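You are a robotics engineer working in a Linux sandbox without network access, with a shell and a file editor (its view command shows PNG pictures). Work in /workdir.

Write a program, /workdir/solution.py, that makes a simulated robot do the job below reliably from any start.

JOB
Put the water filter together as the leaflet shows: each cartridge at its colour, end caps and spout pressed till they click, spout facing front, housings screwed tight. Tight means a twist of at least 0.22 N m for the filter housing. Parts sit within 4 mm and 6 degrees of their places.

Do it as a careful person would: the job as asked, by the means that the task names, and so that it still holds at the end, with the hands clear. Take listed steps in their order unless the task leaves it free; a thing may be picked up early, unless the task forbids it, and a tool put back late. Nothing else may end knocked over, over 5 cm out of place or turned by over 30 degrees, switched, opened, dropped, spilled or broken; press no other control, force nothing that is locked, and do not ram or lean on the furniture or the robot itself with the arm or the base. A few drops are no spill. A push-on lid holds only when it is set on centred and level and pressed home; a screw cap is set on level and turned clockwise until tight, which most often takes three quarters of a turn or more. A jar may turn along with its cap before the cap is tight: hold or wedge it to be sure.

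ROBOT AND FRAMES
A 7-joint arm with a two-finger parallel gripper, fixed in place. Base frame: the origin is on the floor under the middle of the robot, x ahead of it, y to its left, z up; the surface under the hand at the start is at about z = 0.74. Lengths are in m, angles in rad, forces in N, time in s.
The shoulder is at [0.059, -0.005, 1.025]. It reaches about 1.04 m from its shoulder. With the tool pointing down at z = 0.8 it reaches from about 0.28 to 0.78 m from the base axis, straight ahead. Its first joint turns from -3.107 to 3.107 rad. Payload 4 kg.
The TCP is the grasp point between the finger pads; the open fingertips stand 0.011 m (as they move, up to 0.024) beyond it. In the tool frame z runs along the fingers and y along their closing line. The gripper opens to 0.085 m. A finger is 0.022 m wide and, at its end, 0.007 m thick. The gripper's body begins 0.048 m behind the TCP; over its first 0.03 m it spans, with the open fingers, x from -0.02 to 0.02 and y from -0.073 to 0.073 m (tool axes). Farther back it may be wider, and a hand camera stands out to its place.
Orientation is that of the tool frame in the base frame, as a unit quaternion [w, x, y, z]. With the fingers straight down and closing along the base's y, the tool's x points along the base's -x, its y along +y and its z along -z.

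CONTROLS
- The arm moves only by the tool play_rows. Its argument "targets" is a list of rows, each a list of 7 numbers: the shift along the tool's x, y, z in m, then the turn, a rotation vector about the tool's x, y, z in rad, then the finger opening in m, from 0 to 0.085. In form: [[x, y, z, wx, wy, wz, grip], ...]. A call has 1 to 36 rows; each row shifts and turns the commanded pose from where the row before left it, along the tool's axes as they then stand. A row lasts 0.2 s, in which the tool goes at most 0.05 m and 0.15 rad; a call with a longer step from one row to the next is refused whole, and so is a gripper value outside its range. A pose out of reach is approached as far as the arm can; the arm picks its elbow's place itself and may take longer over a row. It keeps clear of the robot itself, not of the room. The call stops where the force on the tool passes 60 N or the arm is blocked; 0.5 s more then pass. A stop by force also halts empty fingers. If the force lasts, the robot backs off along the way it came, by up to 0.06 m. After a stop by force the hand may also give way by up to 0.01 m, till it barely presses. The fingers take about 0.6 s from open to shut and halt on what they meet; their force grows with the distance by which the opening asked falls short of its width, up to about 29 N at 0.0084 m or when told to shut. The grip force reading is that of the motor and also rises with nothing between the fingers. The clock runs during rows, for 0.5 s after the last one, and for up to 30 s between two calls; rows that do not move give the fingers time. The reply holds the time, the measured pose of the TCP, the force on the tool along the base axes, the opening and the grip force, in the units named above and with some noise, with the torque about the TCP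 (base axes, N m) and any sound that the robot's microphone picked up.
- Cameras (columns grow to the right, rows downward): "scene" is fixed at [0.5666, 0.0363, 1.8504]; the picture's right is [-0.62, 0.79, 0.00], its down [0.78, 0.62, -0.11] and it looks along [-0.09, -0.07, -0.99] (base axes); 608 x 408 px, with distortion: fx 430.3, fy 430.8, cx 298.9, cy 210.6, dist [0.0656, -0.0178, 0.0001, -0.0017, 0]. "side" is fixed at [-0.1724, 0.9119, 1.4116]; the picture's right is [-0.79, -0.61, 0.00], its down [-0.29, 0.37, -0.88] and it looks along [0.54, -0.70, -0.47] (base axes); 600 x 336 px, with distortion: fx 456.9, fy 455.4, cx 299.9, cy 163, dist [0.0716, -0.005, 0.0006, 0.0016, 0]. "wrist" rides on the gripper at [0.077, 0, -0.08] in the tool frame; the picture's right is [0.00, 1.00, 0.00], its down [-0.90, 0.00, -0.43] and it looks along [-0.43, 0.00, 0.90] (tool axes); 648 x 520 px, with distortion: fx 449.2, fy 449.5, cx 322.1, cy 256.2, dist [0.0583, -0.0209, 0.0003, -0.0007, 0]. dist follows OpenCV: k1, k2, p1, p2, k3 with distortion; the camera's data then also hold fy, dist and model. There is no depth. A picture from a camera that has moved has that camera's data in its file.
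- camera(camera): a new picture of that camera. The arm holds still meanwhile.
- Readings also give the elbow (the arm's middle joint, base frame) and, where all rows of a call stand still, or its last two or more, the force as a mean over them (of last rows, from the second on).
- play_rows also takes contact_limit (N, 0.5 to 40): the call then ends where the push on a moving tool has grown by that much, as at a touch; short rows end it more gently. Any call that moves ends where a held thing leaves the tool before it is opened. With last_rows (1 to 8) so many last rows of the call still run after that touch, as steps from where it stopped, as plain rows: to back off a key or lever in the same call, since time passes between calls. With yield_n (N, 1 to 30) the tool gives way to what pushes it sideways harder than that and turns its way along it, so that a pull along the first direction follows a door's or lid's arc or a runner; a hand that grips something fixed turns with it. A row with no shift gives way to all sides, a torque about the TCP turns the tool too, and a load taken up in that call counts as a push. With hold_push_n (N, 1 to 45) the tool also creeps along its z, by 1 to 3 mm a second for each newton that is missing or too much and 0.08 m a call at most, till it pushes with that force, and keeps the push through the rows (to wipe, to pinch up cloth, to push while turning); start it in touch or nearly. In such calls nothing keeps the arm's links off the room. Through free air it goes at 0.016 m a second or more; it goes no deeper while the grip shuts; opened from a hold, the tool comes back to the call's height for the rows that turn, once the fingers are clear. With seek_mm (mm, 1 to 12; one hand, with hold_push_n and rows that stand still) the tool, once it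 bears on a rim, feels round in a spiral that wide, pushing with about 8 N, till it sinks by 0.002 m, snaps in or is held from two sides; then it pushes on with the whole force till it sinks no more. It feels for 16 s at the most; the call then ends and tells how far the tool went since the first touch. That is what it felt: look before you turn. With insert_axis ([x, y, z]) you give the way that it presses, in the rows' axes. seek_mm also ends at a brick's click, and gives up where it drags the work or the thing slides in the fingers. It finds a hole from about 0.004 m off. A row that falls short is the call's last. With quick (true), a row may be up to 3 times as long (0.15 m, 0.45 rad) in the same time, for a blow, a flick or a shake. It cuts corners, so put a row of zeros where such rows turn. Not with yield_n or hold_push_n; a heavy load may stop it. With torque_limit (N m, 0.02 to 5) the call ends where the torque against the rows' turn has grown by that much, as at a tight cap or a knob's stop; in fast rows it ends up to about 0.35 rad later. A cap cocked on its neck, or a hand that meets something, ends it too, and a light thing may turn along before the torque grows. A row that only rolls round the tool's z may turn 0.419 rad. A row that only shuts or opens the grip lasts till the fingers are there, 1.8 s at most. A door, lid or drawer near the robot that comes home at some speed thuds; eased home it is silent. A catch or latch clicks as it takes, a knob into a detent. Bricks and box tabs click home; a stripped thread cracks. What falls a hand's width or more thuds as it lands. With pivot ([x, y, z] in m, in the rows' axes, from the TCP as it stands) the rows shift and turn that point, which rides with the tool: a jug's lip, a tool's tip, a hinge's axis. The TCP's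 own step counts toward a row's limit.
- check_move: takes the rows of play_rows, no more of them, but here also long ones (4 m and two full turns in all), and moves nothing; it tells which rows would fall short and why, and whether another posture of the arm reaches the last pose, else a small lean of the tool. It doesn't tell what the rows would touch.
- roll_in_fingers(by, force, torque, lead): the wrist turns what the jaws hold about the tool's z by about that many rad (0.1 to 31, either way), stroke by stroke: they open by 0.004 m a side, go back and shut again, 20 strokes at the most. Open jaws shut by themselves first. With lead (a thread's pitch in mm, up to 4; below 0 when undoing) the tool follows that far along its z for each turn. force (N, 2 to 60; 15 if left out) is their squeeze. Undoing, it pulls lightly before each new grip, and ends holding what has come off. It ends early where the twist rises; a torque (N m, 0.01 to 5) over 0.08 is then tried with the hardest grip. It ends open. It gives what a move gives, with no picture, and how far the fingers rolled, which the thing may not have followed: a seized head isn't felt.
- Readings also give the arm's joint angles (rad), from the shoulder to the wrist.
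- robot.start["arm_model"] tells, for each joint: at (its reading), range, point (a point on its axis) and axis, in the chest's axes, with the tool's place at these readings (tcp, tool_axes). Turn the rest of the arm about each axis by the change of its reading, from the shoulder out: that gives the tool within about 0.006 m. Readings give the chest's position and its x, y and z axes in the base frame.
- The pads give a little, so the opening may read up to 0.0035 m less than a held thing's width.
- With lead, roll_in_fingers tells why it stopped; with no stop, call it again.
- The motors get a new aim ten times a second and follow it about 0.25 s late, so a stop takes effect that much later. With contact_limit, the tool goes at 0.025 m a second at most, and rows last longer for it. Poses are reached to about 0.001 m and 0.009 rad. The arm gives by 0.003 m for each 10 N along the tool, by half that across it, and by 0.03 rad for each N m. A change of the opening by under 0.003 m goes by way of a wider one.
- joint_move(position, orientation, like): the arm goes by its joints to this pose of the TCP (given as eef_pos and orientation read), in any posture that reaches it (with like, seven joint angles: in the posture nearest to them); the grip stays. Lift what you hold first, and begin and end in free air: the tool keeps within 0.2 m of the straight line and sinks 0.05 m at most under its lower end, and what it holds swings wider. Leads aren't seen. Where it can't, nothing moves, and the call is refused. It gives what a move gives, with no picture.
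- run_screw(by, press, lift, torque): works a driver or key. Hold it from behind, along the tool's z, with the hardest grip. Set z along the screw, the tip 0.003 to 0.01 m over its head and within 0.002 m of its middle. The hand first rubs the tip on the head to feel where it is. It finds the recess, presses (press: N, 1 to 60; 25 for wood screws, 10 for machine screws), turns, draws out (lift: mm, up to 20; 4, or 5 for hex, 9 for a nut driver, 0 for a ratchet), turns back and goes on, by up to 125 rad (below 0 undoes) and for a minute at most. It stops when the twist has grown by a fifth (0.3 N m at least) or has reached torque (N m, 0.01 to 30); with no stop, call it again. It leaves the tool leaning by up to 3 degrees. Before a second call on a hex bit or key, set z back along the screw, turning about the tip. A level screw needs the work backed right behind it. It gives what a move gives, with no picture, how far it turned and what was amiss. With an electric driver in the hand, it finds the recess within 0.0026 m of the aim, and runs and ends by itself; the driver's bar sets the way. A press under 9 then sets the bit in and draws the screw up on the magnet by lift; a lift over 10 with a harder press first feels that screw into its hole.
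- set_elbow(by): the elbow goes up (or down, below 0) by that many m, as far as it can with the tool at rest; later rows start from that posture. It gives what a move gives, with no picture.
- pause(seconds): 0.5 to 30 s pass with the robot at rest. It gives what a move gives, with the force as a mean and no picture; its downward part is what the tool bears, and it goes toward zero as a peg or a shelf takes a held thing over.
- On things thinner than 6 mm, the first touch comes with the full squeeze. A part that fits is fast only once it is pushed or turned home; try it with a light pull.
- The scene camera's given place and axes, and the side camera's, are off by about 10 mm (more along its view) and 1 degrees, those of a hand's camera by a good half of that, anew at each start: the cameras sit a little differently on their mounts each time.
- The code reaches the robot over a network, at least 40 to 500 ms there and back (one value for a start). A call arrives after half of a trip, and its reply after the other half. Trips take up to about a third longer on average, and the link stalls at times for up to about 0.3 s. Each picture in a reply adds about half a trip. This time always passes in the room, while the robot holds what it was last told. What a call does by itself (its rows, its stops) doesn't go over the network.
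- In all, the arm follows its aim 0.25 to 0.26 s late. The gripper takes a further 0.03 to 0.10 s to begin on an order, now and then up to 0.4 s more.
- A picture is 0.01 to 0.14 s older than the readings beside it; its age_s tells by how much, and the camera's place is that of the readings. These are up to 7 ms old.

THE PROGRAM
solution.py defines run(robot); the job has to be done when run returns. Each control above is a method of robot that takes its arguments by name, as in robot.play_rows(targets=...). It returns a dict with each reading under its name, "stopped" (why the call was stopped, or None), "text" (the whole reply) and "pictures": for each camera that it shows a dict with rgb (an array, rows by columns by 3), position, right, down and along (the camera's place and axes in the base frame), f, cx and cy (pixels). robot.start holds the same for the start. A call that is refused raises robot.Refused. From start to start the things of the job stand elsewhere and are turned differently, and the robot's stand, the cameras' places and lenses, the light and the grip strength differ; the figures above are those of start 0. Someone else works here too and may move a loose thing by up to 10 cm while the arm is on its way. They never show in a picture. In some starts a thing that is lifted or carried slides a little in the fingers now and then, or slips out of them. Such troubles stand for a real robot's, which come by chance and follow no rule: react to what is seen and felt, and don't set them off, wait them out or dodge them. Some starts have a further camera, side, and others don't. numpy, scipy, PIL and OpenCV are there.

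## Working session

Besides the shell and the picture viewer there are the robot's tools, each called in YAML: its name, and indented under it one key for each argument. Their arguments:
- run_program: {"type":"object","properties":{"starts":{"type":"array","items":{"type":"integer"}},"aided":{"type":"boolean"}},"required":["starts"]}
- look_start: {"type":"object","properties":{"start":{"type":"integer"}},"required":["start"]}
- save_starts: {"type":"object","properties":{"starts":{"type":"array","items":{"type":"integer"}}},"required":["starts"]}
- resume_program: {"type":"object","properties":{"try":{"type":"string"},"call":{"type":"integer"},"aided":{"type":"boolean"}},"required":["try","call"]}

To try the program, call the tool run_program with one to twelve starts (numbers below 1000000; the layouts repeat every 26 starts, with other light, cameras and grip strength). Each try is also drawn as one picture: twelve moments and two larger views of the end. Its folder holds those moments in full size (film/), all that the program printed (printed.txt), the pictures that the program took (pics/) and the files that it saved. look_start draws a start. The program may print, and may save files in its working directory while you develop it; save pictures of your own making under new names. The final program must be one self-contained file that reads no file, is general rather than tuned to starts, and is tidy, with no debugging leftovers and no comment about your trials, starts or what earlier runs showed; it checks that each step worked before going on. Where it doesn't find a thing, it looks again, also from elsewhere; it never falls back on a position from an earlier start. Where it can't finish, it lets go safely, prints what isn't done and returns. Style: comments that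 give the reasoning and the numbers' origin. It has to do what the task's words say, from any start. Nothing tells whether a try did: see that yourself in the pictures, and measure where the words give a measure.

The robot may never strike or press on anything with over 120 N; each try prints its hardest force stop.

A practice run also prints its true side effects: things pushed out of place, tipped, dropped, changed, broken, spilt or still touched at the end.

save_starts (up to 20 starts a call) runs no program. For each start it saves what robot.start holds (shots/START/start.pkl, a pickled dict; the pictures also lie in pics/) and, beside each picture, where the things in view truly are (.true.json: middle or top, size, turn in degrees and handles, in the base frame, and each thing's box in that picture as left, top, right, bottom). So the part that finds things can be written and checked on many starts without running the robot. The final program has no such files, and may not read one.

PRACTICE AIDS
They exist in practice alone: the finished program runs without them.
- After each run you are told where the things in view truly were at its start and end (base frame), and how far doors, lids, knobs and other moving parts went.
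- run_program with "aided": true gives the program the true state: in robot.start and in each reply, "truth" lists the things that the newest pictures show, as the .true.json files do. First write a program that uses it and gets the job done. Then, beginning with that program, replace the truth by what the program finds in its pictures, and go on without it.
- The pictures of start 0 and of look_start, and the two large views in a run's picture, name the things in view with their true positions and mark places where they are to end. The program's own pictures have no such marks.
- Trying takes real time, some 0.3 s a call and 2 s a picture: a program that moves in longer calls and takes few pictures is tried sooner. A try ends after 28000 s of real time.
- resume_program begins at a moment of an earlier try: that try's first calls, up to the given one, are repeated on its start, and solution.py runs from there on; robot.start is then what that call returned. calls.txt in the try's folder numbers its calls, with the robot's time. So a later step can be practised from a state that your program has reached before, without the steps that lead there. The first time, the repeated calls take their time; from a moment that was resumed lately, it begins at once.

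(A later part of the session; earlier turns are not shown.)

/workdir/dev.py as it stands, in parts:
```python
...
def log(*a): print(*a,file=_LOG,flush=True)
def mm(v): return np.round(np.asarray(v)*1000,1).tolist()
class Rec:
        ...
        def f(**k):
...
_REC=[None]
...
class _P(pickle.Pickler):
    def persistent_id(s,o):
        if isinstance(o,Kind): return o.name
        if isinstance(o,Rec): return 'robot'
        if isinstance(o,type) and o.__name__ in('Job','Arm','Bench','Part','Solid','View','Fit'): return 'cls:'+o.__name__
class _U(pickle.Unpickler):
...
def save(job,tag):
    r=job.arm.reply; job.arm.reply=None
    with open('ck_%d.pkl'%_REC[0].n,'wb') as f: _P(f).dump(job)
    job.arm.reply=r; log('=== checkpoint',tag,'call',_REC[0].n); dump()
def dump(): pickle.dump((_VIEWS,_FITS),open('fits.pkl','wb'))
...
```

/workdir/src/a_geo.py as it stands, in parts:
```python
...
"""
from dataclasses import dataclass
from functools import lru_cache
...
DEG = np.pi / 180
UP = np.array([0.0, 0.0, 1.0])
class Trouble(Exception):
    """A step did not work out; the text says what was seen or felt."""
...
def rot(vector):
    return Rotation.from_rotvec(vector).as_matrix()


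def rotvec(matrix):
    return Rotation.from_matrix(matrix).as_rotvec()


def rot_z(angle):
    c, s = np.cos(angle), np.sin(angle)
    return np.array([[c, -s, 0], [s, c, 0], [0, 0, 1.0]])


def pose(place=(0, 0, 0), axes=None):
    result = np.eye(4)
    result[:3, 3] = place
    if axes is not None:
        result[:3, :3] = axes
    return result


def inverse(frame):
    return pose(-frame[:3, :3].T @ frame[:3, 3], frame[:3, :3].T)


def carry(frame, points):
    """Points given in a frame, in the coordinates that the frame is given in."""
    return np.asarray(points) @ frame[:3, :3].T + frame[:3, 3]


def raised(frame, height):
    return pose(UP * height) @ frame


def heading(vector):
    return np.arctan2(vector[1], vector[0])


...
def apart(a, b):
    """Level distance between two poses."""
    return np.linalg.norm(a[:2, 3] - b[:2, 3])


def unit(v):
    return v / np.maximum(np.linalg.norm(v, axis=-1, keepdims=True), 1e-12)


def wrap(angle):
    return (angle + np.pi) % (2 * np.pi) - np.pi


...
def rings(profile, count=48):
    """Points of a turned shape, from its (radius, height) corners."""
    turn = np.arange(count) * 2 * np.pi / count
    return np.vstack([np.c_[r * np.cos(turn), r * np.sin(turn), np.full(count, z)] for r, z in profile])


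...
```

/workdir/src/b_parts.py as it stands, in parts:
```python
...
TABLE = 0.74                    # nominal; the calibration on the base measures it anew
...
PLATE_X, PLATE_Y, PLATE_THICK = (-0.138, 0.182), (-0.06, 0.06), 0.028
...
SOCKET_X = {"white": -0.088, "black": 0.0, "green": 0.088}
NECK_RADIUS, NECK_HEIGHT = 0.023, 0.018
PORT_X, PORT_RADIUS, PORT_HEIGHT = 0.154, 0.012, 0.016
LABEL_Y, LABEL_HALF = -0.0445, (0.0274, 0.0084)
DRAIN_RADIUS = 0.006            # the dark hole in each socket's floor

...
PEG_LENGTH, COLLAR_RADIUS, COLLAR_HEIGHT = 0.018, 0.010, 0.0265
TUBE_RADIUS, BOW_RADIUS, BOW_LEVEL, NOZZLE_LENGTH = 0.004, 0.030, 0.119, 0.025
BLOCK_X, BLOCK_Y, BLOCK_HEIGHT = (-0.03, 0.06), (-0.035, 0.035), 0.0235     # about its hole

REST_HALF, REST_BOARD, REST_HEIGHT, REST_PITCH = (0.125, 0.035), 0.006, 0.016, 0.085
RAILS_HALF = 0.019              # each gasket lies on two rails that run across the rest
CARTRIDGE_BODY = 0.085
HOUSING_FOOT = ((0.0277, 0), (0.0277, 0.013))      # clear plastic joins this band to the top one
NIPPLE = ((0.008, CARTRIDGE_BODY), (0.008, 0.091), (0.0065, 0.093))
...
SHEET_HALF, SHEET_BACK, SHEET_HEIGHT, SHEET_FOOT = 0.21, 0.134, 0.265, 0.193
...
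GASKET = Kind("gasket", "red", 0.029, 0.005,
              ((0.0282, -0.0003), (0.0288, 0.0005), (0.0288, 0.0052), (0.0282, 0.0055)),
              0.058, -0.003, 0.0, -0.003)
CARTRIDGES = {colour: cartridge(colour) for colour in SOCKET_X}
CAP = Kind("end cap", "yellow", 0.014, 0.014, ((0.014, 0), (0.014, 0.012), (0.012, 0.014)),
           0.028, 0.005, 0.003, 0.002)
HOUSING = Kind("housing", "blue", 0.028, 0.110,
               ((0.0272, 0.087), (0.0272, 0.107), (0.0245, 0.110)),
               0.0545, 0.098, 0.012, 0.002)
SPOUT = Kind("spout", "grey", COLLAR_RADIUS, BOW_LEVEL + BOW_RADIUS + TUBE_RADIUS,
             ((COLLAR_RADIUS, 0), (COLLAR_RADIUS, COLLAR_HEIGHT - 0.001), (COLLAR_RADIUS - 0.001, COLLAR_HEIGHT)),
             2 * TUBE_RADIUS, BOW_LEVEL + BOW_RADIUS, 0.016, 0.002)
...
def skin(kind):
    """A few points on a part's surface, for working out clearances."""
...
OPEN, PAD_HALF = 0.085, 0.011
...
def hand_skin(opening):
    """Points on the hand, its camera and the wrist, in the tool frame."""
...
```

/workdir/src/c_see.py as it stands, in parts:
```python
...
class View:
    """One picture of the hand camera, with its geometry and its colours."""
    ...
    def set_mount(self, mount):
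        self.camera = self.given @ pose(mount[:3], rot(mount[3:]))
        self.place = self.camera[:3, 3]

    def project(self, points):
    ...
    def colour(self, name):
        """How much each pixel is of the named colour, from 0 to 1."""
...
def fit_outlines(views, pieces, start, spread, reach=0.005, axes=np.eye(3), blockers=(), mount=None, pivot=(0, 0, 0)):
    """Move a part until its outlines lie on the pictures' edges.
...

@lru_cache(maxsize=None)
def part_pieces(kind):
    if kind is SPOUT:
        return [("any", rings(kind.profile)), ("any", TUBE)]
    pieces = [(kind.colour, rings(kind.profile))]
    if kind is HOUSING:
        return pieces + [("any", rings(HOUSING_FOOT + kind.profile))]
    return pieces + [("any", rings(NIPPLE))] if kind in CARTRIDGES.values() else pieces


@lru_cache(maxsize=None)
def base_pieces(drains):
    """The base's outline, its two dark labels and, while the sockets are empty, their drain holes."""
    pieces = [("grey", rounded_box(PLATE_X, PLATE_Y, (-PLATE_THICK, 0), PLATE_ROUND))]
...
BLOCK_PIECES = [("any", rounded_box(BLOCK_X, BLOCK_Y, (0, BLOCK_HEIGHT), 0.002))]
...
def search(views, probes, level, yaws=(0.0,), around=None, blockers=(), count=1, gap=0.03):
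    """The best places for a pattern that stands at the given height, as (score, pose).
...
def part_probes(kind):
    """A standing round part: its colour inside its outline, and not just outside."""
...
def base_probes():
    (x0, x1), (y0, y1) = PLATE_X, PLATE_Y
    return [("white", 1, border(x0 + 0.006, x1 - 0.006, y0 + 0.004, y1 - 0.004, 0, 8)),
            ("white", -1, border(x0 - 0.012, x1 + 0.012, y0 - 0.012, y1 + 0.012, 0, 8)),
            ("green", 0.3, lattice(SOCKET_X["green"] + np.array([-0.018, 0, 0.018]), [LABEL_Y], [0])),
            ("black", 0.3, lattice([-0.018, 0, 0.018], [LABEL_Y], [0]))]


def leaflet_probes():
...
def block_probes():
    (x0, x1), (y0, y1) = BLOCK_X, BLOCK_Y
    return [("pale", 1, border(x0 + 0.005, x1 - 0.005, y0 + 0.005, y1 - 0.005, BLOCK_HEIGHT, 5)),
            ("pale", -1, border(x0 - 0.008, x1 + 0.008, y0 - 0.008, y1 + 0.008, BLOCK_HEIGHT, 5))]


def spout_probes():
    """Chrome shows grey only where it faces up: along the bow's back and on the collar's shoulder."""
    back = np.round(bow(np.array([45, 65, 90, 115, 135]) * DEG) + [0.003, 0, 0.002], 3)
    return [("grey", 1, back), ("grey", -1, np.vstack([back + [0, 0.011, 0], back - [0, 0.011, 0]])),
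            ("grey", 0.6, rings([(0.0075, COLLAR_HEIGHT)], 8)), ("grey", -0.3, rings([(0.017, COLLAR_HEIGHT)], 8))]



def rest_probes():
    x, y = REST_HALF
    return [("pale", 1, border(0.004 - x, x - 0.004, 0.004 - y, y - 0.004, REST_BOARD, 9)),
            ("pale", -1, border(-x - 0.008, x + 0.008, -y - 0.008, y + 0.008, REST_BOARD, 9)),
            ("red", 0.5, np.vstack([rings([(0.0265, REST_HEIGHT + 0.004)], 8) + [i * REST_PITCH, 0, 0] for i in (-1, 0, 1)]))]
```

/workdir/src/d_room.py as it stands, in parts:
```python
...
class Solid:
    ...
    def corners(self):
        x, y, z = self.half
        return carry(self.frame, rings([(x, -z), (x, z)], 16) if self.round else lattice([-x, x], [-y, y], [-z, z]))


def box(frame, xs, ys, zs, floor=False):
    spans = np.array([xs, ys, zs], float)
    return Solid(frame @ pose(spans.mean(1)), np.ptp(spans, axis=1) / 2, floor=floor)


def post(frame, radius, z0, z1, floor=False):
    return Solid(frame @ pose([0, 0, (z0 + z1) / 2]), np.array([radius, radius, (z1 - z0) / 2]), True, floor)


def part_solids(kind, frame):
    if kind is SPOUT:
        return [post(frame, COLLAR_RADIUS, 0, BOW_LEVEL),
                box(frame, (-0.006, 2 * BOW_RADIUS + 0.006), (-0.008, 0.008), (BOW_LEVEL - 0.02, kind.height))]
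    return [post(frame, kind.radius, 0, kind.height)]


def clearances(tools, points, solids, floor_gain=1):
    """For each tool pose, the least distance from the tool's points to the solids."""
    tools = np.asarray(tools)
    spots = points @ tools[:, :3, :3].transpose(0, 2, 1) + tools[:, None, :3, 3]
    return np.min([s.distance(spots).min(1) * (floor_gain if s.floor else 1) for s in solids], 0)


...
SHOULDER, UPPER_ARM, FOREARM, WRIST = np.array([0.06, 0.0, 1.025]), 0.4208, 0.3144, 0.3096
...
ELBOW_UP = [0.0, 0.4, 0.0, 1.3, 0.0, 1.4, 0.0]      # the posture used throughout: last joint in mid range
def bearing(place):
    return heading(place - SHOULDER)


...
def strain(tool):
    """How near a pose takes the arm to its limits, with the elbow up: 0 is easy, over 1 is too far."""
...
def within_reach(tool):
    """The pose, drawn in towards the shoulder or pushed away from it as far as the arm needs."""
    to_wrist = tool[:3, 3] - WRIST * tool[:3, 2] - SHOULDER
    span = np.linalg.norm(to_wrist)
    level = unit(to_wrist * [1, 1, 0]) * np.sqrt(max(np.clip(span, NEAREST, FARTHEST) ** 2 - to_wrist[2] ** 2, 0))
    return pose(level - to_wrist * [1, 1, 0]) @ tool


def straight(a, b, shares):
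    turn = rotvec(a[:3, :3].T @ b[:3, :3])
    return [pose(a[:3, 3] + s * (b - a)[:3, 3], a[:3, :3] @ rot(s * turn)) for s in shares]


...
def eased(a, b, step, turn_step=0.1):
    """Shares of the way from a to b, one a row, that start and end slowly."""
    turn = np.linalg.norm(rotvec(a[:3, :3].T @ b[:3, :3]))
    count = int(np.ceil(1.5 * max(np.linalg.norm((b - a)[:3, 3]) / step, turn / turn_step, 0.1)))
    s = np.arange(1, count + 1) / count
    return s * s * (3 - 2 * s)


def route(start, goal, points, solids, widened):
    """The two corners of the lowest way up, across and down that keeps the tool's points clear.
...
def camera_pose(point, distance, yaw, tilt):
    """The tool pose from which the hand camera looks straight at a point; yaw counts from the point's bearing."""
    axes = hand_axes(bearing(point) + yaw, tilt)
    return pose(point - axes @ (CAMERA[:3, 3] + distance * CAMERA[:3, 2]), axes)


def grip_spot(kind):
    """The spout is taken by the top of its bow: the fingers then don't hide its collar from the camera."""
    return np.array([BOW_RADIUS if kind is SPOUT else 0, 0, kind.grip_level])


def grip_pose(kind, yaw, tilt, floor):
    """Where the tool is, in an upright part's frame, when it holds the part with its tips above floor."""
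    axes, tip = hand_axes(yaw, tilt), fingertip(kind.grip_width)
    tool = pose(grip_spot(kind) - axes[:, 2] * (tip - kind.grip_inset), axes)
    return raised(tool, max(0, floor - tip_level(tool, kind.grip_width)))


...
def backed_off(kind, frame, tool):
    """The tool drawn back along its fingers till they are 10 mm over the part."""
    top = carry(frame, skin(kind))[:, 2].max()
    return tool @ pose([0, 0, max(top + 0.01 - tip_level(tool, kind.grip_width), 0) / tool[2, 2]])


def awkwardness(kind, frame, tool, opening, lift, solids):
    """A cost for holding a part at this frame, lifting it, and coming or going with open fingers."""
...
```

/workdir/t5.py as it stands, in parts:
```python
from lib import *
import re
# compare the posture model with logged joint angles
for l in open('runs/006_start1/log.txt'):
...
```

View /workdir/v/a.png

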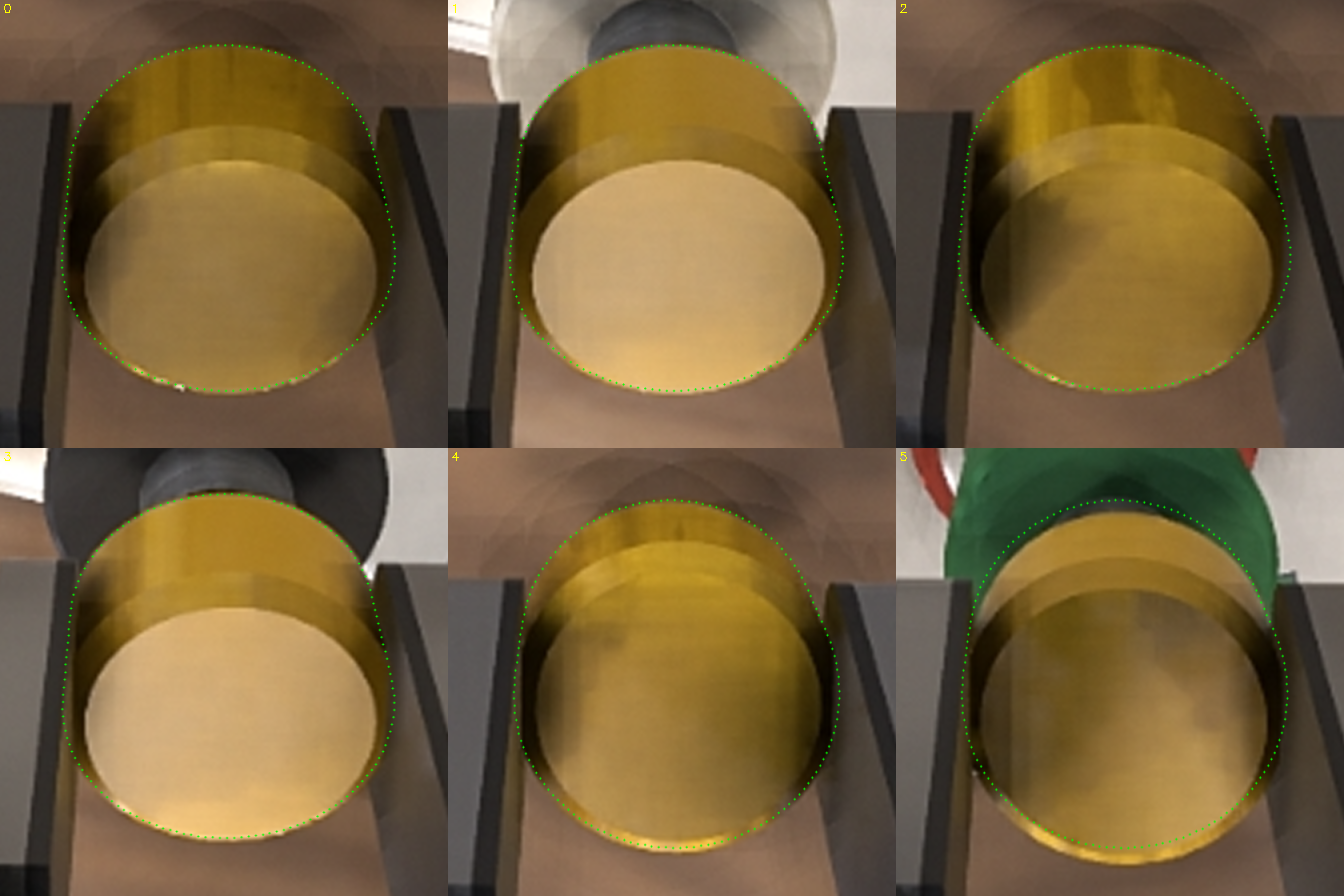

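```bash
cd /workdir; cp -r src /tmp/src_before_job; python3 - <<'E'
def sub(f,a,b,n=1):
    s=open(f).read(); assert a in s,(f,a); open(f,'w').write(s.replace(a,b) if n==0 else s.replace(a,b,n))
s=open('src/c_see.py').read()
a=s.index('@lru_cache(maxsize=None)\ndef part_pieces'); b=s.index('@lru_cache(maxsize=None)\ndef base_pieces')
s=s[:a]+'''@lru_cache(maxsize=None)
def part_pieces(kind):
    """A part's coloured outline, and a second one that holds where gloss or a like background spoils the first."""
    body = rings(kind.profile)
    if kind is SPOUT:
        return [("any", body)]
    if kind is GASKET:
        return [(kind.colour, body)]
    second = HOUSING_FOOT + kind.profile if kind is HOUSING else kind.profile[-1:] if kind is CAP else NIPPLE
    return [(kind.colour, body), ("any", rings(second))]


'''+s[b:]
open('src/c_see.py','w').write(s)
sub('src/c_see.py','''rings([(0.017, COLLAR_HEIGHT)], 8))]



''','''rings([(0.017, COLLAR_HEIGHT)], 8))]


''')
E
cat > src/e_arm.py <<'E'


# ---------------------------------------------------------------- the arm

class Arm:
    """Moves in absolute poses, and pictures of the hand camera.

    Rows count from the commanded pose, and the joints stick some 0.5 mm to either side of it. Correcting
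    from the readings would only hunt to and fro, so the commanded pose is kept track of instead.
    """

    def __init__(self, robot):
        self.robot, self.reply = robot, robot.start
        self.aim = self.reading         # the commanded pose, in the readings' terms
        self.bias = np.eye(4)           # from a pose as read to the pose that the camera tells
        self.opening = OPEN             # as last ordered
        self.mount = np.zeros(6)        # shift and turn of the camera from its nominal seat
        self.wood = None
        self.clicks = 0                 # how many replies have told of a snap so far

    @property
    def reading(self):
        w, x, y, z = self.reply["orientation"]
        return pose(self.reply["eef_pos"], Rotation.from_quat([x, y, z, w]).as_matrix())

    @property
    def tool(self):
        return self.reading @ self.bias

    @property
    def ordered(self):
        return self.aim @ self.bias

    @property
    def width(self):
        return self.reply["width"]

    @property
    def joints(self):
        return self.reply["joint angles"]

    def call(self, control, **arguments):
        """Use one of the robot's controls; gives why it stopped, if it did."""
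        try:
            self.reply = getattr(self.robot, control)(**arguments)
        except self.robot.Refused as refusal:
            raise Trouble(f"{control} was refused: {refusal}") from None
        self.clicks += bool(re.search("heard:.*(snap|click)", self.reply["text"]))
        return self.reply["stopped"]

    def follow(self, poses, **options):
        """Play a row for each pose, or more where one would be too long; gives why that stopped, if it did."""
        way = [self.aim]
        for goal in (p @ inverse(self.bias) for p in poses):
            shift, turn = separation(way[-1], goal)
            count = int(max(shift / 0.048, turn / 0.145)) + 1
            way += straight(way[-1], goal, np.arange(1, count + 1) / count)
        for first in range(0, len(way) - 1, 36):
            chain = way[first:first + 37]
            steps = [inverse(a) @ b for a, b in zip(chain, chain[1:])]
            rows = [[*map(float, step[:3, 3]), *map(float, rotvec(step[:3, :3])), float(self.opening)] for step in steps]
            stopped = self.call("play_rows", targets=rows, **options)
            self.aim = chain[-1]
            if "out of reach" in self.reply["text"]:
                self.aim = self.reading
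                raise Trouble("a pose was out of the arm's reach")
            if stopped:
                # After a stop the commanded pose lies on the rows' line, as far along as the tool got.
                line = [p for a, b in zip(chain, chain[1:]) for p in straight(a, b, np.linspace(0, 1, 16))]
                self.aim = min(line, key=lambda p: np.dot(separation(p, self.reading), [1, 0.05]))
                return stopped
        return None

    def move(self, goal, step=0.035, path=straight):
        """Go through free air, by at most this step a row."""
        start = self.ordered
        stopped = self.follow([within_reach(p) for p in path(start, goal, eased(start, goal, step))])
        if stopped:
            raise Trouble(f"a move was stopped: {stopped}")
        # In free air the readings scatter round the commanded pose; a large gap means that a control has moved it.
        gap = np.dot(separation(self.aim, self.reading), [1, 0.15])
        self.aim, = straight(self.aim, self.reading, [1 if gap > 0.005 else 0.2])

    def feel(self, goal, limit):
        """Go straight at 15 mm a second, till the push has grown by the limit; tells whether it did."""
        start = self.ordered
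        count = int(separation(start, goal)[0] / 0.003) + 1
        return bool(self.follow(straight(start, goal, np.arange(1, count + 1) / count), contact_limit=limit))

    def hold_still(self):
        self.follow([self.ordered])

    def set_fingers(self, opening):
        self.opening = min(opening, OPEN)
        self.hold_still()

    def wind_wrist(self, angle):
        """Roll about the fingers' own axis till the last joint reads about this angle, and set the elbow up again."""
        start, roll = self.ordered, self.joints[6] - angle
        self.follow([start @ pose(axes=rot_z(roll * share)) for share in (0.25, 0.5, 0.75, 1)])
        self.raise_elbow()

    def raise_elbow(self):
        """The elbow drifts aside as the wrist rolls, which takes the wrist's joints towards their ends."""
        if abs(self.joints[2]) > 0.6:
            self.call("set_elbow", by=0.2)
            self.aim = self.reading

    def take_posture(self, goal):
        x, y, z, w = Rotation.from_matrix(goal[:3, :3]).as_quat().tolist()
        like = [bearing(goal[:3, 3]), *ELBOW_UP[1:]]
        stopped = self.call("joint_move", position=goal[:3, 3].tolist(), orientation=[w, x, y, z], like=like)
        self.aim = self.reading if stopped else goal

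    def look(self):
        picture = self.robot.camera(camera="wrist")["pictures"]["wrist"]
        view = View(picture, self.width, self.mount, self.wood)
        self.bias = inverse(self.reading) @ view.tool
        return view
E
cat > src/f_bench.py <<'E'


# ---------------------------------------------------------------- what stands where

GOOD_FIT = 0.45         # a part in its place has over half of its visible outline on edges
NEEDED = {GASKET: 3, CAP: 3, HOUSING: 3, SPOUT: 1, **{kind: 1 for kind in CARTRIDGES.values()}}


@dataclass(eq=False)
class Part:
    kind: Kind
    pose: np.ndarray
    state: str = "loose"        # or "held", or "fitted"


class Bench:
    """The places of the base, the parts and the other things, as last seen."""

    def __init__(self):
        self.base = self.leaflet = self.block = self.rest = None
        self.parts = []

    @property
    def table(self):
        return TABLE if self.base is None else self.base[2, 3] - PLATE_THICK

    def loose(self, kind=None):
        return [p for p in self.parts if p.state == "loose" and kind in (None, p.kind)]

    def missing(self, kind):
        return NEEDED[kind] - sum(p.kind is kind for p in self.parts)

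    def socket(self, colour):
        return self.base @ pose([SOCKET_X[colour], 0, 0])

    def port(self):
        """Where the spout belongs: its bow points to the labelled front."""
        return self.base @ pose([PORT_X, 0, PORT_HEIGHT], rot_z(-np.pi / 2))

    def in_port(self, part):
        return part.kind is SPOUT and apart(part.pose, self.port()) < 0.01

    def sheet(self):
        return box(self.leaflet @ pose(axes=rot([0, np.arctan2(SHEET_BACK, SHEET_HEIGHT), 0])), (-0.005, 0.02),
                   (-SHEET_HALF - 0.005, SHEET_HALF + 0.005), (0, np.hypot(SHEET_BACK, SHEET_HEIGHT) + 0.005))

    def plate(self):
        return box(self.base, PLATE_X, PLATE_Y, (-PLATE_THICK, 0), floor=True)

    def board(self):
        x, y = REST_HALF
        return box(self.rest, (-x, x), (-y, y), (0, REST_BOARD), floor=True)

    def solids(self, without=(), spare=0.0):
        """Everything to keep clear of; loose parts are widened by spare."""
        solids = [box(pose([0, 0, self.table]), (-2, 2), (-2, 2), (-1, 0), floor=True)]
        if self.base is not None:
            solids += [self.plate(), post(self.port(), PORT_RADIUS, -PORT_HEIGHT, 0, floor=True)]
            solids += [post(self.socket(colour), NECK_RADIUS, 0, NECK_HEIGHT, floor=True) for colour in SOCKET_X]
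        if self.leaflet is not None:
            solids += [self.sheet(), box(self.leaflet, (SHEET_BACK, SHEET_FOOT), (-SHEET_HALF, SHEET_HALF), (0, SHEET_HEIGHT))]
        if self.block is not None:
            solids.append(box(self.block, BLOCK_X, BLOCK_Y, (0, BLOCK_HEIGHT), floor=True))
        if self.rest is not None:
            solids.append(self.board())
            solids += [box(self.rest @ pose([i * REST_PITCH, 0, 0]), (-RAILS_HALF, RAILS_HALF), (-REST_HALF[1], REST_HALF[1]),
                           (0, REST_HEIGHT), floor=True) for i in (-1, 0, 1)]
        for part in self.parts:
            if part not in without and part.state != "held":
                for solid in part_solids(part.kind, part.pose):
                    solid.half[:2] += spare if part.state == "loose" else 0
                    solids.append(solid)
        return solids

    def bodies(self, parts):
        return [solid.corners() for part in parts for solid in part_solids(part.kind, part.pose)]

    def blockers(self, views, place, colour, without=()):
        """The bodies that would spoil an outline at this place: those before it, and those of its colour."""
        def spoils(part):
            middle = carry(part.pose, [0, 0, part.kind.height / 2])
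            before = any(np.linalg.norm(middle - v.place) < np.linalg.norm(place - v.place) for v in views)
            return before or part.kind.colour == colour or part.state == "held"

        return self.bodies([part for part in self.parts if part not in without and spoils(part)])

    # The base

    def fit_base(self, views, start, spread, reach, mount=None):
        empty = all(p.state == "loose" for p in self.parts)
        return fit_outlines(views, base_pieces(empty), start, [spread, spread, spread if mount is not None else 0, 0, 0, 5 * spread],
                            reach, blockers=self.bodies(self.parts), mount=mount)

    def move_base(self, base):
        """The base stands loose on the table; what is on it goes along."""
        for part in self.parts:
            if part.state == "fitted" or self.in_port(part):
                part.pose = base @ inverse(self.base) @ part.pose
        self.base = base

    def check_base(self, views):
        """Tells whether the base is still in its place. One picture errs by 0.5 mm, so only more counts as a shift."""
        fit = self.fit_base(views, self.base, 0.002, 0.004)
        if fit.quality > 0.75 and np.dot(separation(fit.pose, self.base), [1, 0.1]) > 0.0012:
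            self.move_base(fit.pose)
        return fit.quality > 0.6 or fit.seen < 0.1

    def find_base(self, views):
        """Its outline fits either way round, so both are tried: the labels and sockets decide."""
        (score, rough), = search(views, base_probes(), self.table + PLATE_THICK, np.arange(0, 360, 3) * DEG)
        view = min(views, key=lambda v: np.linalg.norm(v.project(rough[:3, 3]) - v.centre))
        fits = [self.fit_base([view], start, 0.01, 0.008) for start in (rough, rough @ pose([sum(PLATE_X), 0, 0], rot_z(np.pi)))]
        best = max(fits, key=lambda fit: fit.quality)
        return best.pose if score > 0.5 and best.quality > GOOD_FIT else None

    # The other things. In the search a true pattern scores about twice as much as the best look-alike.

    def covers(self):
        """What hides the table, or could be taken for a part on it."""
        solids = [self.plate()] + ([] if self.leaflet is None else [self.sheet()])
        return [solid.corners() for solid in solids] + self.bodies(p for p in self.parts if p.state != "loose")

    def find_leaflet(self, views):
        (score, place), = search(views, leaflet_probes(), self.table, np.arange(-60, 61, 3) * DEG, blockers=[self.plate().corners()])
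        if score > 0.6:
            self.leaflet = place

    def find_rest(self, views):
        (score, place), = search(views, rest_probes(), self.table, np.arange(0, 180, 2) * DEG, blockers=self.covers())
        if score > 0.4:
            self.rest = place

    def fit_block(self, views, start, spread):
        blockers = self.blockers(views, start[:3, 3], "pale", without=self.loose(SPOUT))
        return fit_outlines(views, BLOCK_PIECES, start, [spread, spread, 0, 0, 0, 15 * spread], spread, blockers=blockers)

    def find_block(self, views):
        """The spout is found by the block that it stands in, whose edges show far better than chrome."""
        probes = block_probes() + [(colour, weight, points + UP * BLOCK_HEIGHT) for colour, weight, points in spout_probes()]
        found = search(views, probes, self.table, np.arange(0, 360, 4) * DEG, blockers=self.covers(), count=3, gap=0.1)
        fits = [(score, self.fit_block(views, rough, 0.008)) for score, rough in found]
        score, fit = max(fits, key=lambda entry: entry[0] + 2 * entry[1].quality)
        if score > 0.8 and fit.quality > GOOD_FIT and self.missing(SPOUT):
            self.block = fit.pose
            self.parts.append(Part(SPOUT, self.spout_in_block()))

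    def spout_in_block(self):
        return raised(self.block, BLOCK_HEIGHT) @ pose(axes=rot([0, LEAN_IN_BLOCK, 0]))

    def fit_standing(self, views, kind, start, spread=0.004, rise=0.0, without=()):
        blockers = self.blockers(views, carry(start, [0, 0, kind.height / 2]), kind.colour, without)
        return fit_outlines(views, part_pieces(kind), start, [spread, spread, rise, 0, 0, 0], spread, blockers=blockers)

    def find_standing(self, views, kind):
        """Add the missing parts of a kind that stand on the table, or lie on the gaskets' rest."""
        found = []
        for level in (0, REST_HEIGHT) if kind is GASKET and self.rest is not None else (0,):
            for score, rough in search(views, part_probes(kind), self.table + level, blockers=self.covers(), count=self.missing(kind) + 3):
                on_rest = self.rest is not None and self.board().distance(np.r_[rough[:2, 3], self.table]) < 0.005
                if on_rest == bool(level):
                    fit = self.fit_standing(views, kind, rough, 0.006)
                    found.append((score + fit.quality, fit.pose))
        for worth, place in sorted(found, key=lambda entry: -entry[0]):
            # Score and fit add up to about 1.4 or more for a true part, and to under 1 for shadows and the like.
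            if worth > 1.15 and self.missing(kind) and all(apart(place, p.pose) > 0.8 * (kind.radius + p.kind.radius)
                                                            for p in self.parts if p.state != "held"):
                self.parts.append(Part(kind, place))

    def take_stock(self, views):
        """Find the loose things anew; tells whether every part is accounted for."""
        self.parts = [p for p in self.parts if p.state != "loose" or self.in_port(p)]
        self.find_leaflet(views)
        self.find_rest(views)
        for kind in NEEDED:
            if self.missing(kind):
                self.find_block(views) if kind is SPOUT else self.find_standing(views, kind)
        return not any(self.missing(kind) for kind in NEEDED)

    def refit(self, part, view):
        """Fit a loose part near where it was last seen, as (the fit, the part's pose by it)."""
        if self.in_port(part):
            return self.fit_base([view], self.base, 0.002, 0.004), part.pose
        if part.kind is SPOUT:
            fit = self.fit_block([view], self.block, 0.005)
            return fit, fit.pose @ inverse(self.block) @ part.pose
        fit = self.fit_standing([view], part.kind, part.pose, 0.005, without=[part])
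        return fit, fit.pose
E
cat > src/g_job.py <<'E'


# ---------------------------------------------------------------- handling

ALL_ROUND = np.arange(0, 360, 15) * DEG
MOVED_BY_OTHERS = 0.1


def approach_opening(kind):
    return min(kind.grip_width + 0.02, OPEN)


def any_way_round(seat):
    """The poses that a round part may take in its seat, as (extra cost, pose)."""
    return [(0, seat @ pose(axes=rot_z(yaw))) for yaw in ALL_ROUND]


class Handler:
    """Gets about, finds the parts, picks them up and lets them go."""

    def __init__(self, robot):
        self.arm, self.bench = Arm(robot), Bench()
        self.part = None                # what the fingers hold,
        self.held = None                # its pose in the tool frame,
        self.seen_as = None             # where the camera makes it out to be, in its own frame,
        self.taken_from = None          # and where it stood
        self.fresh = True               # nothing has been handled since all things were last seen

    # Getting about

    def travel(self, goal, spare=0.0, descend=True):
        arm, bench = self.arm, self.bench
        points = hand_skin(arm.opening if self.part is None else self.part.kind.grip_width)
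        if self.part:
            points = np.vstack([points, carry(self.held, skin(self.part.kind))])
        a, b = route(arm.ordered, goal, points, bench.solids(), bench.solids(spare=spare))
        for corner, path in ((a, straight), (b, swing), (goal, straight))[:3 if descend else 2]:
            if np.dot(separation(corner, arm.ordered), [1, 0.1]) > 0.001:
                arm.move(corner, path=path)
                if path is swing:
                    arm.raise_elbow()

    def look(self):
        view = self.arm.look()
        if self.part:
            self.part.pose = view.tool @ self.held
        return view

    def look_at(self, point, distance, yaw, tilt):
        """A picture from as near this viewpoint as the arm can get with room to spare."""
        solids = self.bench.solids(spare=0.03)
        options = [(abs(y - yaw) + 2 * abs(t - tilt) + 6 * (d - distance), camera_pose(point, d, y, t))
                   for d in distance + np.arange(0, 0.2, 0.04) for y in yaw + np.arange(-60, 61, 15) * DEG
                   for t in tilt + np.arange(-20, 31, 10) * DEG]
        for _, tool in sorted(options, key=lambda option: option[0]):
            if strain(tool) < 0.8 and clearances([tool], hand_skin(OPEN), solids)[0] > 0.03:
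                self.travel(tool, MOVED_BY_OTHERS)
                self.arm.hold_still()
                return self.look()
        raise Trouble("there is no place to look from")

    def overview(self, bearings, out=0.6):
        """Pictures straight down from 0.59 m over the table: each spans 0.85 by 0.68 m."""
        views = []
        for around in bearings:
            self.travel(within_reach(overview_pose(around * DEG, out)))
            views.append(self.look())
        return views

    # Finding everything

    def set_out(self):
        arm, bench = self.arm, self.bench
        arm.move(raised(arm.ordered, max(0.02, 1.12 - arm.tool[2, 3])))
        arm.take_posture(overview_pose(0, 0.6))
        views = self.overview([0])
        arm.wood = views[0].wood
        views += self.overview([-35, 35])
        bench.base = bench.find_base(views)
        if bench.base is None:
            views += self.overview([20, -20], 0.45)
            bench.base = bench.find_base(views)
        if bench.base is None:
            raise Trouble("the base was not found")
        # Only these two stand high enough to be in the way of the calibration.
        bench.find_leaflet(views)
        bench.find_block(views)
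        self.calibrate(views)
        self.take_stock(views)

    def calibrate(self, overviews):
        """The camera sits some 7 mm and 0.6 degrees off its nominal seat; views of the base from all round tell how."""
        arm, bench = self.arm, self.bench
        middle = carry(bench.base, [sum(PLATE_X) / 2, 0, 0])
        views = [self.look_at(middle, distance, yaw * DEG, tilt * DEG)
                 for distance, yaw, tilt in ((0.3, 75, 20), (0.3, 0, 45), (0.24, 0, 5), (0.3, -75, 20))]
        fit = bench.fit_base(views + overviews[:1], bench.base, 0.01, 0.015, mount=arm.mount)
        if fit.quality < 0.75:
            raise Trouble("the camera could not be calibrated on the base")
        arm.mount, bench.base = fit.mount, fit.pose
        for view in overviews:
            view.set_mount(arm.mount)

    def take_stock(self, views):
        if not self.bench.take_stock(views):
            self.bench.take_stock(views + self.overview([55, 18, -18, -55], 0.5) + self.overview([-25, 25], 0.7))
        self.fresh = True

    def look_round(self):
        """Something is not as it was: go up and find everything anew."""
        arm, bench = self.arm, self.bench
        if self.part is None:
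            arm.opening = OPEN
        views = self.overview([-35, 0, 35] if bearing(arm.tool[:3, 3]) < 0 else [35, 0, -35])
        if not bench.check_base(views):
            base = bench.find_base(views)
            if base is None:
                raise Trouble("the base was not found again")
            bench.move_base(base)
            middle = carry(base, [sum(PLATE_X) / 2, 0, 0])
            bench.check_base([self.look_at(middle, 0.4, yaw * DEG, 20 * DEG) for yaw in (-60, 60)])
        self.take_stock(views)

    def look_before_reaching(self, target):
        """Correct a part's place from a new picture, and make sure that those round it have not moved."""
        bench, view = self.bench, self.look()
        for part in bench.loose():
            if part is target or not self.fresh and apart(part.pose, target.pose) < 2 * MOVED_BY_OTHERS:
                fit, place = bench.refit(part, view)
                if fit.quality < GOOD_FIT if part is target else fit.seen > 0.6 and fit.quality < 0.3:
                    raise Trouble(f"the {part.kind.name} is not where it was")
                if part is target:
                    if part.kind is SPOUT and not bench.in_port(part):
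                        bench.block = fit.pose
                    part.pose = place

    # Picking up

    def best_release(self, part, seats, held, lift):
        """The one of a part's possible poses in its seat that suits the arm best, as (cost, pose)."""
        bench, kind = self.bench, part.kind
        solids = bench.solids([part] + [p for p in bench.parts if p.state == "fitted" and apart(p.pose, seats[0][1]) < 0.02])
        return min(((extra + awkwardness(kind, frame, frame @ inverse(held), kind.grip_width + 0.01, lift, solids), frame)
                    for extra, frame in seats), key=lambda option: option[0])

    def best_grip(self, part, seats, lift):
        """The tool's pose in the part's frame. The part stays upright, so one tilt serves both ends."""
        kind, bench = part.kind, self.bench
        solids = bench.solids([part])
        floor = max(kind.tip_floor, bench.table + 0.001 - part.pose[2, 3])
        # A round part can be turned to suit any grip, so only its easiest one of each tilt is followed up.
        groups = [[0], [np.pi]] if kind is SPOUT else [ALL_ROUND]
        best, best_cost = None, np.inf
        for tilt in sorted(np.arange(-40 if kind is SPOUT else 0, 56, 5) * DEG, key=abs):
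            if 2 * tilt ** 2 > best_cost:
                break
            for yaws in groups:
                grips = [grip_pose(kind, yaw, tilt, floor) for yaw in yaws]
                costs = [awkwardness(kind, part.pose, part.pose @ grip, approach_opening(kind), 0.02, solids) for grip in grips]
                if min(costs) < best_cost:
                    grip = grips[np.argmin(costs)]
                    cost = min(costs) + 2 * tilt ** 2 + self.best_release(part, seats, inverse(grip), lift)[0]
                    if cost < best_cost:
                        best, best_cost = grip, cost
        if best is None:
            raise Trouble(f"the hand can't get at the {kind.name}")
        return best

    def pick(self, kind, seats, lift):
        """Take up the nearest part of a kind, with a grip that will also do at its seat."""
        arm = self.arm
        if not self.bench.loose(kind):
            raise Trouble(f"no {kind.name} was found")
        part = min(self.bench.loose(kind), key=lambda p: np.linalg.norm(p.pose[:3, 3] - SHOULDER))
        grip = self.best_grip(part, seats, lift)

        def before():
            return backed_off(kind, part.pose, part.pose @ grip)

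        arm.opening = approach_opening(kind)
        self.travel(before(), MOVED_BY_OTHERS, descend=False)
        self.look_before_reaching(part)
        for _ in range(3):
            if np.dot(separation(arm.ordered, before()), [1, 0.05]) < 0.003:
                break
            self.travel(before())
            self.look_before_reaching(part)
        self.fresh = False
        if arm.feel(part.pose @ grip, 4):
            raise Trouble(f"the fingers met something on the way to the {kind.name}")
        arm.set_fingers(0)
        if abs(arm.width - kind.grip_width) > 0.004:
            width = arm.width
            arm.set_fingers(approach_opening(kind))
            raise Trouble(f"the fingers closed to {width * 1000:.0f} mm on the {kind.name}")
        # The closing fingers have centred the part between them.
        self.part, self.held, self.taken_from, part.state = part, inverse(arm.tool) @ part.pose, part.pose, "held"
        self.held[1, 3] = 0
        # A fit errs by up to 1.5 mm along the line of sight. It is taken now, while the part's place is known, to cancel that.
        view = self.look()
        fit = self.fit_held(view, view.tool @ self.held)
        self.seen_as = inverse(view.tool @ self.held) @ fit.pose
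        if fit.quality < GOOD_FIT or kind is SPOUT or np.linalg.norm(self.seen_as[:3, 3]) > 0.0025:
            self.seen_as = np.eye(4)
        arm.move(raised(arm.ordered, 0.02), 0.01)

    def fit_held(self, view, start):
        """The pads leave a part free only in their own plane. The spout's collar tells how it swings, but not how deep."""
        kind = self.part.kind
        spread = [0, 0, 0, 0.02, 0.03, 0] if kind is SPOUT else [0.002, 0.0003, 0.003, 0, 0.03, 0]
        return fit_outlines([view], part_pieces(kind), start, spread, 0.003, view.tool[:3, :3], pivot=grip_spot(kind))

    def gripping(self):
        return self.part is not None and abs(self.arm.width - self.part.kind.grip_width) < 0.005

    def check_hold(self, view, least=0.001):
        """See whether the part has slid in the fingers, by more than the least that counts."""
        kind = self.part.kind
        if not self.gripping():
            raise Trouble(f"the {kind.name} has left the fingers")
        start = view.tool @ self.held @ self.seen_as
        fit = self.fit_held(view, start)
        if fit.quality < 0.7 and kind is not SPOUT:
            # It may have slid farther than one fit reaches.
            others = [self.fit_held(view, pose(view.tool[:3, :3] @ shift) @ start)
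                      for shift in ([0, 0, 0.006], [0, 0, 0.012], [0.005, 0, 0], [-0.005, 0, 0])]
            fit = max([fit] + [other for other in others if other.quality > fit.quality + 0.1], key=lambda f: f.quality)
        if fit.quality > GOOD_FIT and np.dot(separation(start, fit.pose), [1, 0.01]) > least:
            self.held = inverse(view.tool) @ fit.pose @ inverse(self.seen_as)
            self.part.pose = view.tool @ self.held

    # Setting down

    def line_up(self, seats, lift):
        """Hold the part this high over its seat, check both, and give the pose that it is to take there."""
        bench = self.bench
        cost, frame = self.best_release(self.part, seats, self.held, lift)
        if cost == np.inf:
            raise Trouble(f"the hand can't set the {self.part.kind.name} down as it holds it")
        self.travel(raised(frame, lift) @ inverse(self.held), MOVED_BY_OTHERS)
        view, base = self.look(), bench.base
        self.check_hold(view)
        if not bench.check_base([view]):
            raise Trouble("the base is not where it was")
        return bench.base @ inverse(base) @ frame

    def lower(self, frame, entry, limit, done):
        """Lower the part to this pose, into an opening that begins entry above it; gives the pose aimed at last.

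        done tells from the part's height over that pose whether it went in. A part that has landed on
        the rim is lifted and tried again a little to one side. The play is about 1.2 mm, so steps of
        1.5 mm miss nothing. Errors are largest along the camera's side of the hand, which comes first.
        """
        arm = self.arm
        along = unit(np.cross(UP, (frame @ inverse(self.held))[:3, 1]))
        for a, b in ((0, 0), (0, 0), (1, 0), (-1, 0), (0, 1), (0, -1), (2, 0), (-2, 0), (3, 0), (-3, 0)):
            aim = pose(0.0015 * (a * along + b * np.cross(UP, along))) @ frame
            arm.move(raised(aim, entry + 0.004) @ inverse(self.held), 0.005)
            arm.feel(raised(aim, -0.004) @ inverse(self.held), limit)
            if not self.gripping():
                raise Trouble(f"the {self.part.kind.name} has left the fingers")
            if done((arm.tool @ self.held)[2, 3] - frame[2, 3]):
                return aim
            arm.move(raised(aim, entry + 0.006) @ inverse(self.held), 0.01)
            self.check_hold(self.look(), 0.0005)
        raise Trouble(f"the {self.part.kind.name} did not go in")

    def let_go(self, frame, state):
        arm, part = self.arm, self.part
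        part.pose, part.state, self.part = frame, state, None
        arm.set_fingers(part.kind.grip_width + 0.01)
        arm.move(backed_off(part.kind, frame, arm.ordered), 0.015)
        return part

    def put_back(self):
        """Return the held part to where it was taken from."""
        part = self.part
        _, frame = self.best_release(part, [(0, self.taken_from)] if part.kind is SPOUT else any_way_round(self.taken_from), self.held, 0.03)
        self.travel(raised(frame, 0.03) @ inverse(self.held), MOVED_BY_OTHERS)
        self.arm.feel(raised(frame, -0.01) @ inverse(self.held), 3)
        self.let_go(frame, "loose")

    def stand_clear(self):
        """Go straight up, which frees open fingers and a held part alike."""
        arm = self.arm
        arm.aim = arm.reading
        if self.part and not self.gripping():
            self.bench.parts.remove(self.part)
            self.part = None
        if self.part is None:
            arm.set_fingers(arm.width + 0.005)
        arm.move(raised(arm.ordered, max(0.02, 1.06 - arm.tool[2, 3])), 0.02)
        arm.wind_wrist(np.clip(arm.joints[6], -1.5, 1.5))
E
cat > src/h_steps.py <<'E'


# ---------------------------------------------------------------- the leaflet's steps

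TIGHT = 0.35            # N m: well over the 0.22 asked for, and under the 0.5 at which the base begins to slide
TRIES = 5


class Job(Handler):
    def __init__(self, robot):
        super().__init__(robot)
        self.fitted = {}                # by kind and socket

    def bring(self, kind, seats, lift):
        if self.part is None:
            self.pick(kind, seats, lift)
        return self.line_up(seats, lift)

    def confirm(self, part, seat):
        """Make sure from a picture, and if need be from two more, that a released part sits in its seat."""
        bench, kind = self.bench, part.kind
        middle = carry(seat, [0, 0, kind.height / 2])
        for more in ((), (-50, 50)):
            views = [self.look_at(middle, 0.25, yaw * DEG, 10 * DEG) for yaw in more] or [self.look()]
            fit = bench.fit_standing(views, kind, seat, 0.003, rise=0.002, without=[part])
            if fit.quality > GOOD_FIT and apart(fit.pose, seat) < 0.003 and abs(fit.pose[2, 3] - seat[2, 3]) < 0.003:
                part.pose = raised(fit.pose, seat[2, 3] - fit.pose[2, 3])
                return
        bench.parts.remove(part)
        raise Trouble(f"the {kind.name} does not sit in its place")

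    def fit_gasket(self, colour):
        # The fingertips reach under the ring, so it is let go that much over the plate, well down on the neck.
        drop = 0.0005 - GASKET.tip_floor
        frame = self.bring(GASKET, any_way_round(raised(self.bench.socket(colour), drop)), NECK_HEIGHT + 0.01)
        self.lower(frame, NECK_HEIGHT - drop, 3, lambda height: height < 0.006)
        seat = self.bench.socket(colour)
        self.confirm(self.let_go(seat, "fitted"), seat)

    def fit_cartridge(self, colour):
        frame = self.bring(CARTRIDGES[colour], any_way_round(self.bench.socket(colour)), NECK_HEIGHT + 0.012)
        self.lower(frame, NECK_HEIGHT, 4, lambda height: height < 0.008)
        self.confirm(self.let_go(frame, "fitted"), self.bench.socket(colour))

    def press_home(self, frame, entry):
        """Lower a snap-in part till it clicks, which takes about 4 N; it gets up to 15 N if it is in but silent."""
        arm, before = self.arm, self.arm.clicks

        def clicked(height):
            for force in (8, 15):
                if arm.clicks == before and height < entry - 0.0035:
                    arm.feel(raised(arm.ordered, -0.008), force)
            return arm.clicks > before

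        self.lower(frame, entry, 4, clicked)

    def fit_cap(self, colour):
        cartridge, = [p for p in self.bench.parts if p.kind is CARTRIDGES[colour]]
        entry = NIPPLE[-1][1] - CARTRIDGE_BODY
        frame = self.bring(CAP, any_way_round(raised(cartridge.pose, CARTRIDGE_BODY)), entry + 0.012)
        self.press_home(frame, entry)
        self.confirm(self.let_go(frame, "fitted"), frame)

    def fit_housing(self, colour):
        bench = self.bench
        if not any(p.kind is HOUSING and p.state == "fitted" and apart(p.pose, bench.socket(colour)) < 0.01 for p in bench.parts):
            # It goes down over the capped cartridge and 4 mm over the neck, where the thread begins.
            entry = CARTRIDGE_BODY + CAP.height - THREAD_START
            frame = self.bring(HOUSING, any_way_round(raised(bench.socket(colour), THREAD_START)), entry + 0.01)
            self.lower(frame, entry, 4, lambda height: height < (NECK_HEIGHT - THREAD_START) / 2)
            self.let_go(frame, "fitted")
        self.screw_tight(next(p for p in bench.parts if p.kind is HOUSING and apart(p.pose, bench.socket(colour)) < 0.01), colour)

    def screw_tight(self, housing, colour):
        """Take the housing anew, upright and on its axis, and turn it down till the twist has twice stopped the wrist."""
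        arm, bench = self.arm, self.bench
        socket = bench.socket(colour)
        standing = pose(np.r_[socket[:2, 3], housing.pose[2, 3]])
        # The strokes roll the last joint down by up to 2.7 rad, so they begin a little above its middle.
        grip = standing @ grip_pose(HOUSING, bearing(socket[:3, 3]) + 0.5, 0, 0)
        arm.opening = approach_opening(HOUSING)
        self.travel(backed_off(HOUSING, standing, grip))
        if arm.feel(grip, 4):
            raise Trouble("the fingers met something on the way to the housing")
        # From its first touch the thread takes 3 turns; a stop with next to no turn before it confirms the one before.
        for _ in range(6):
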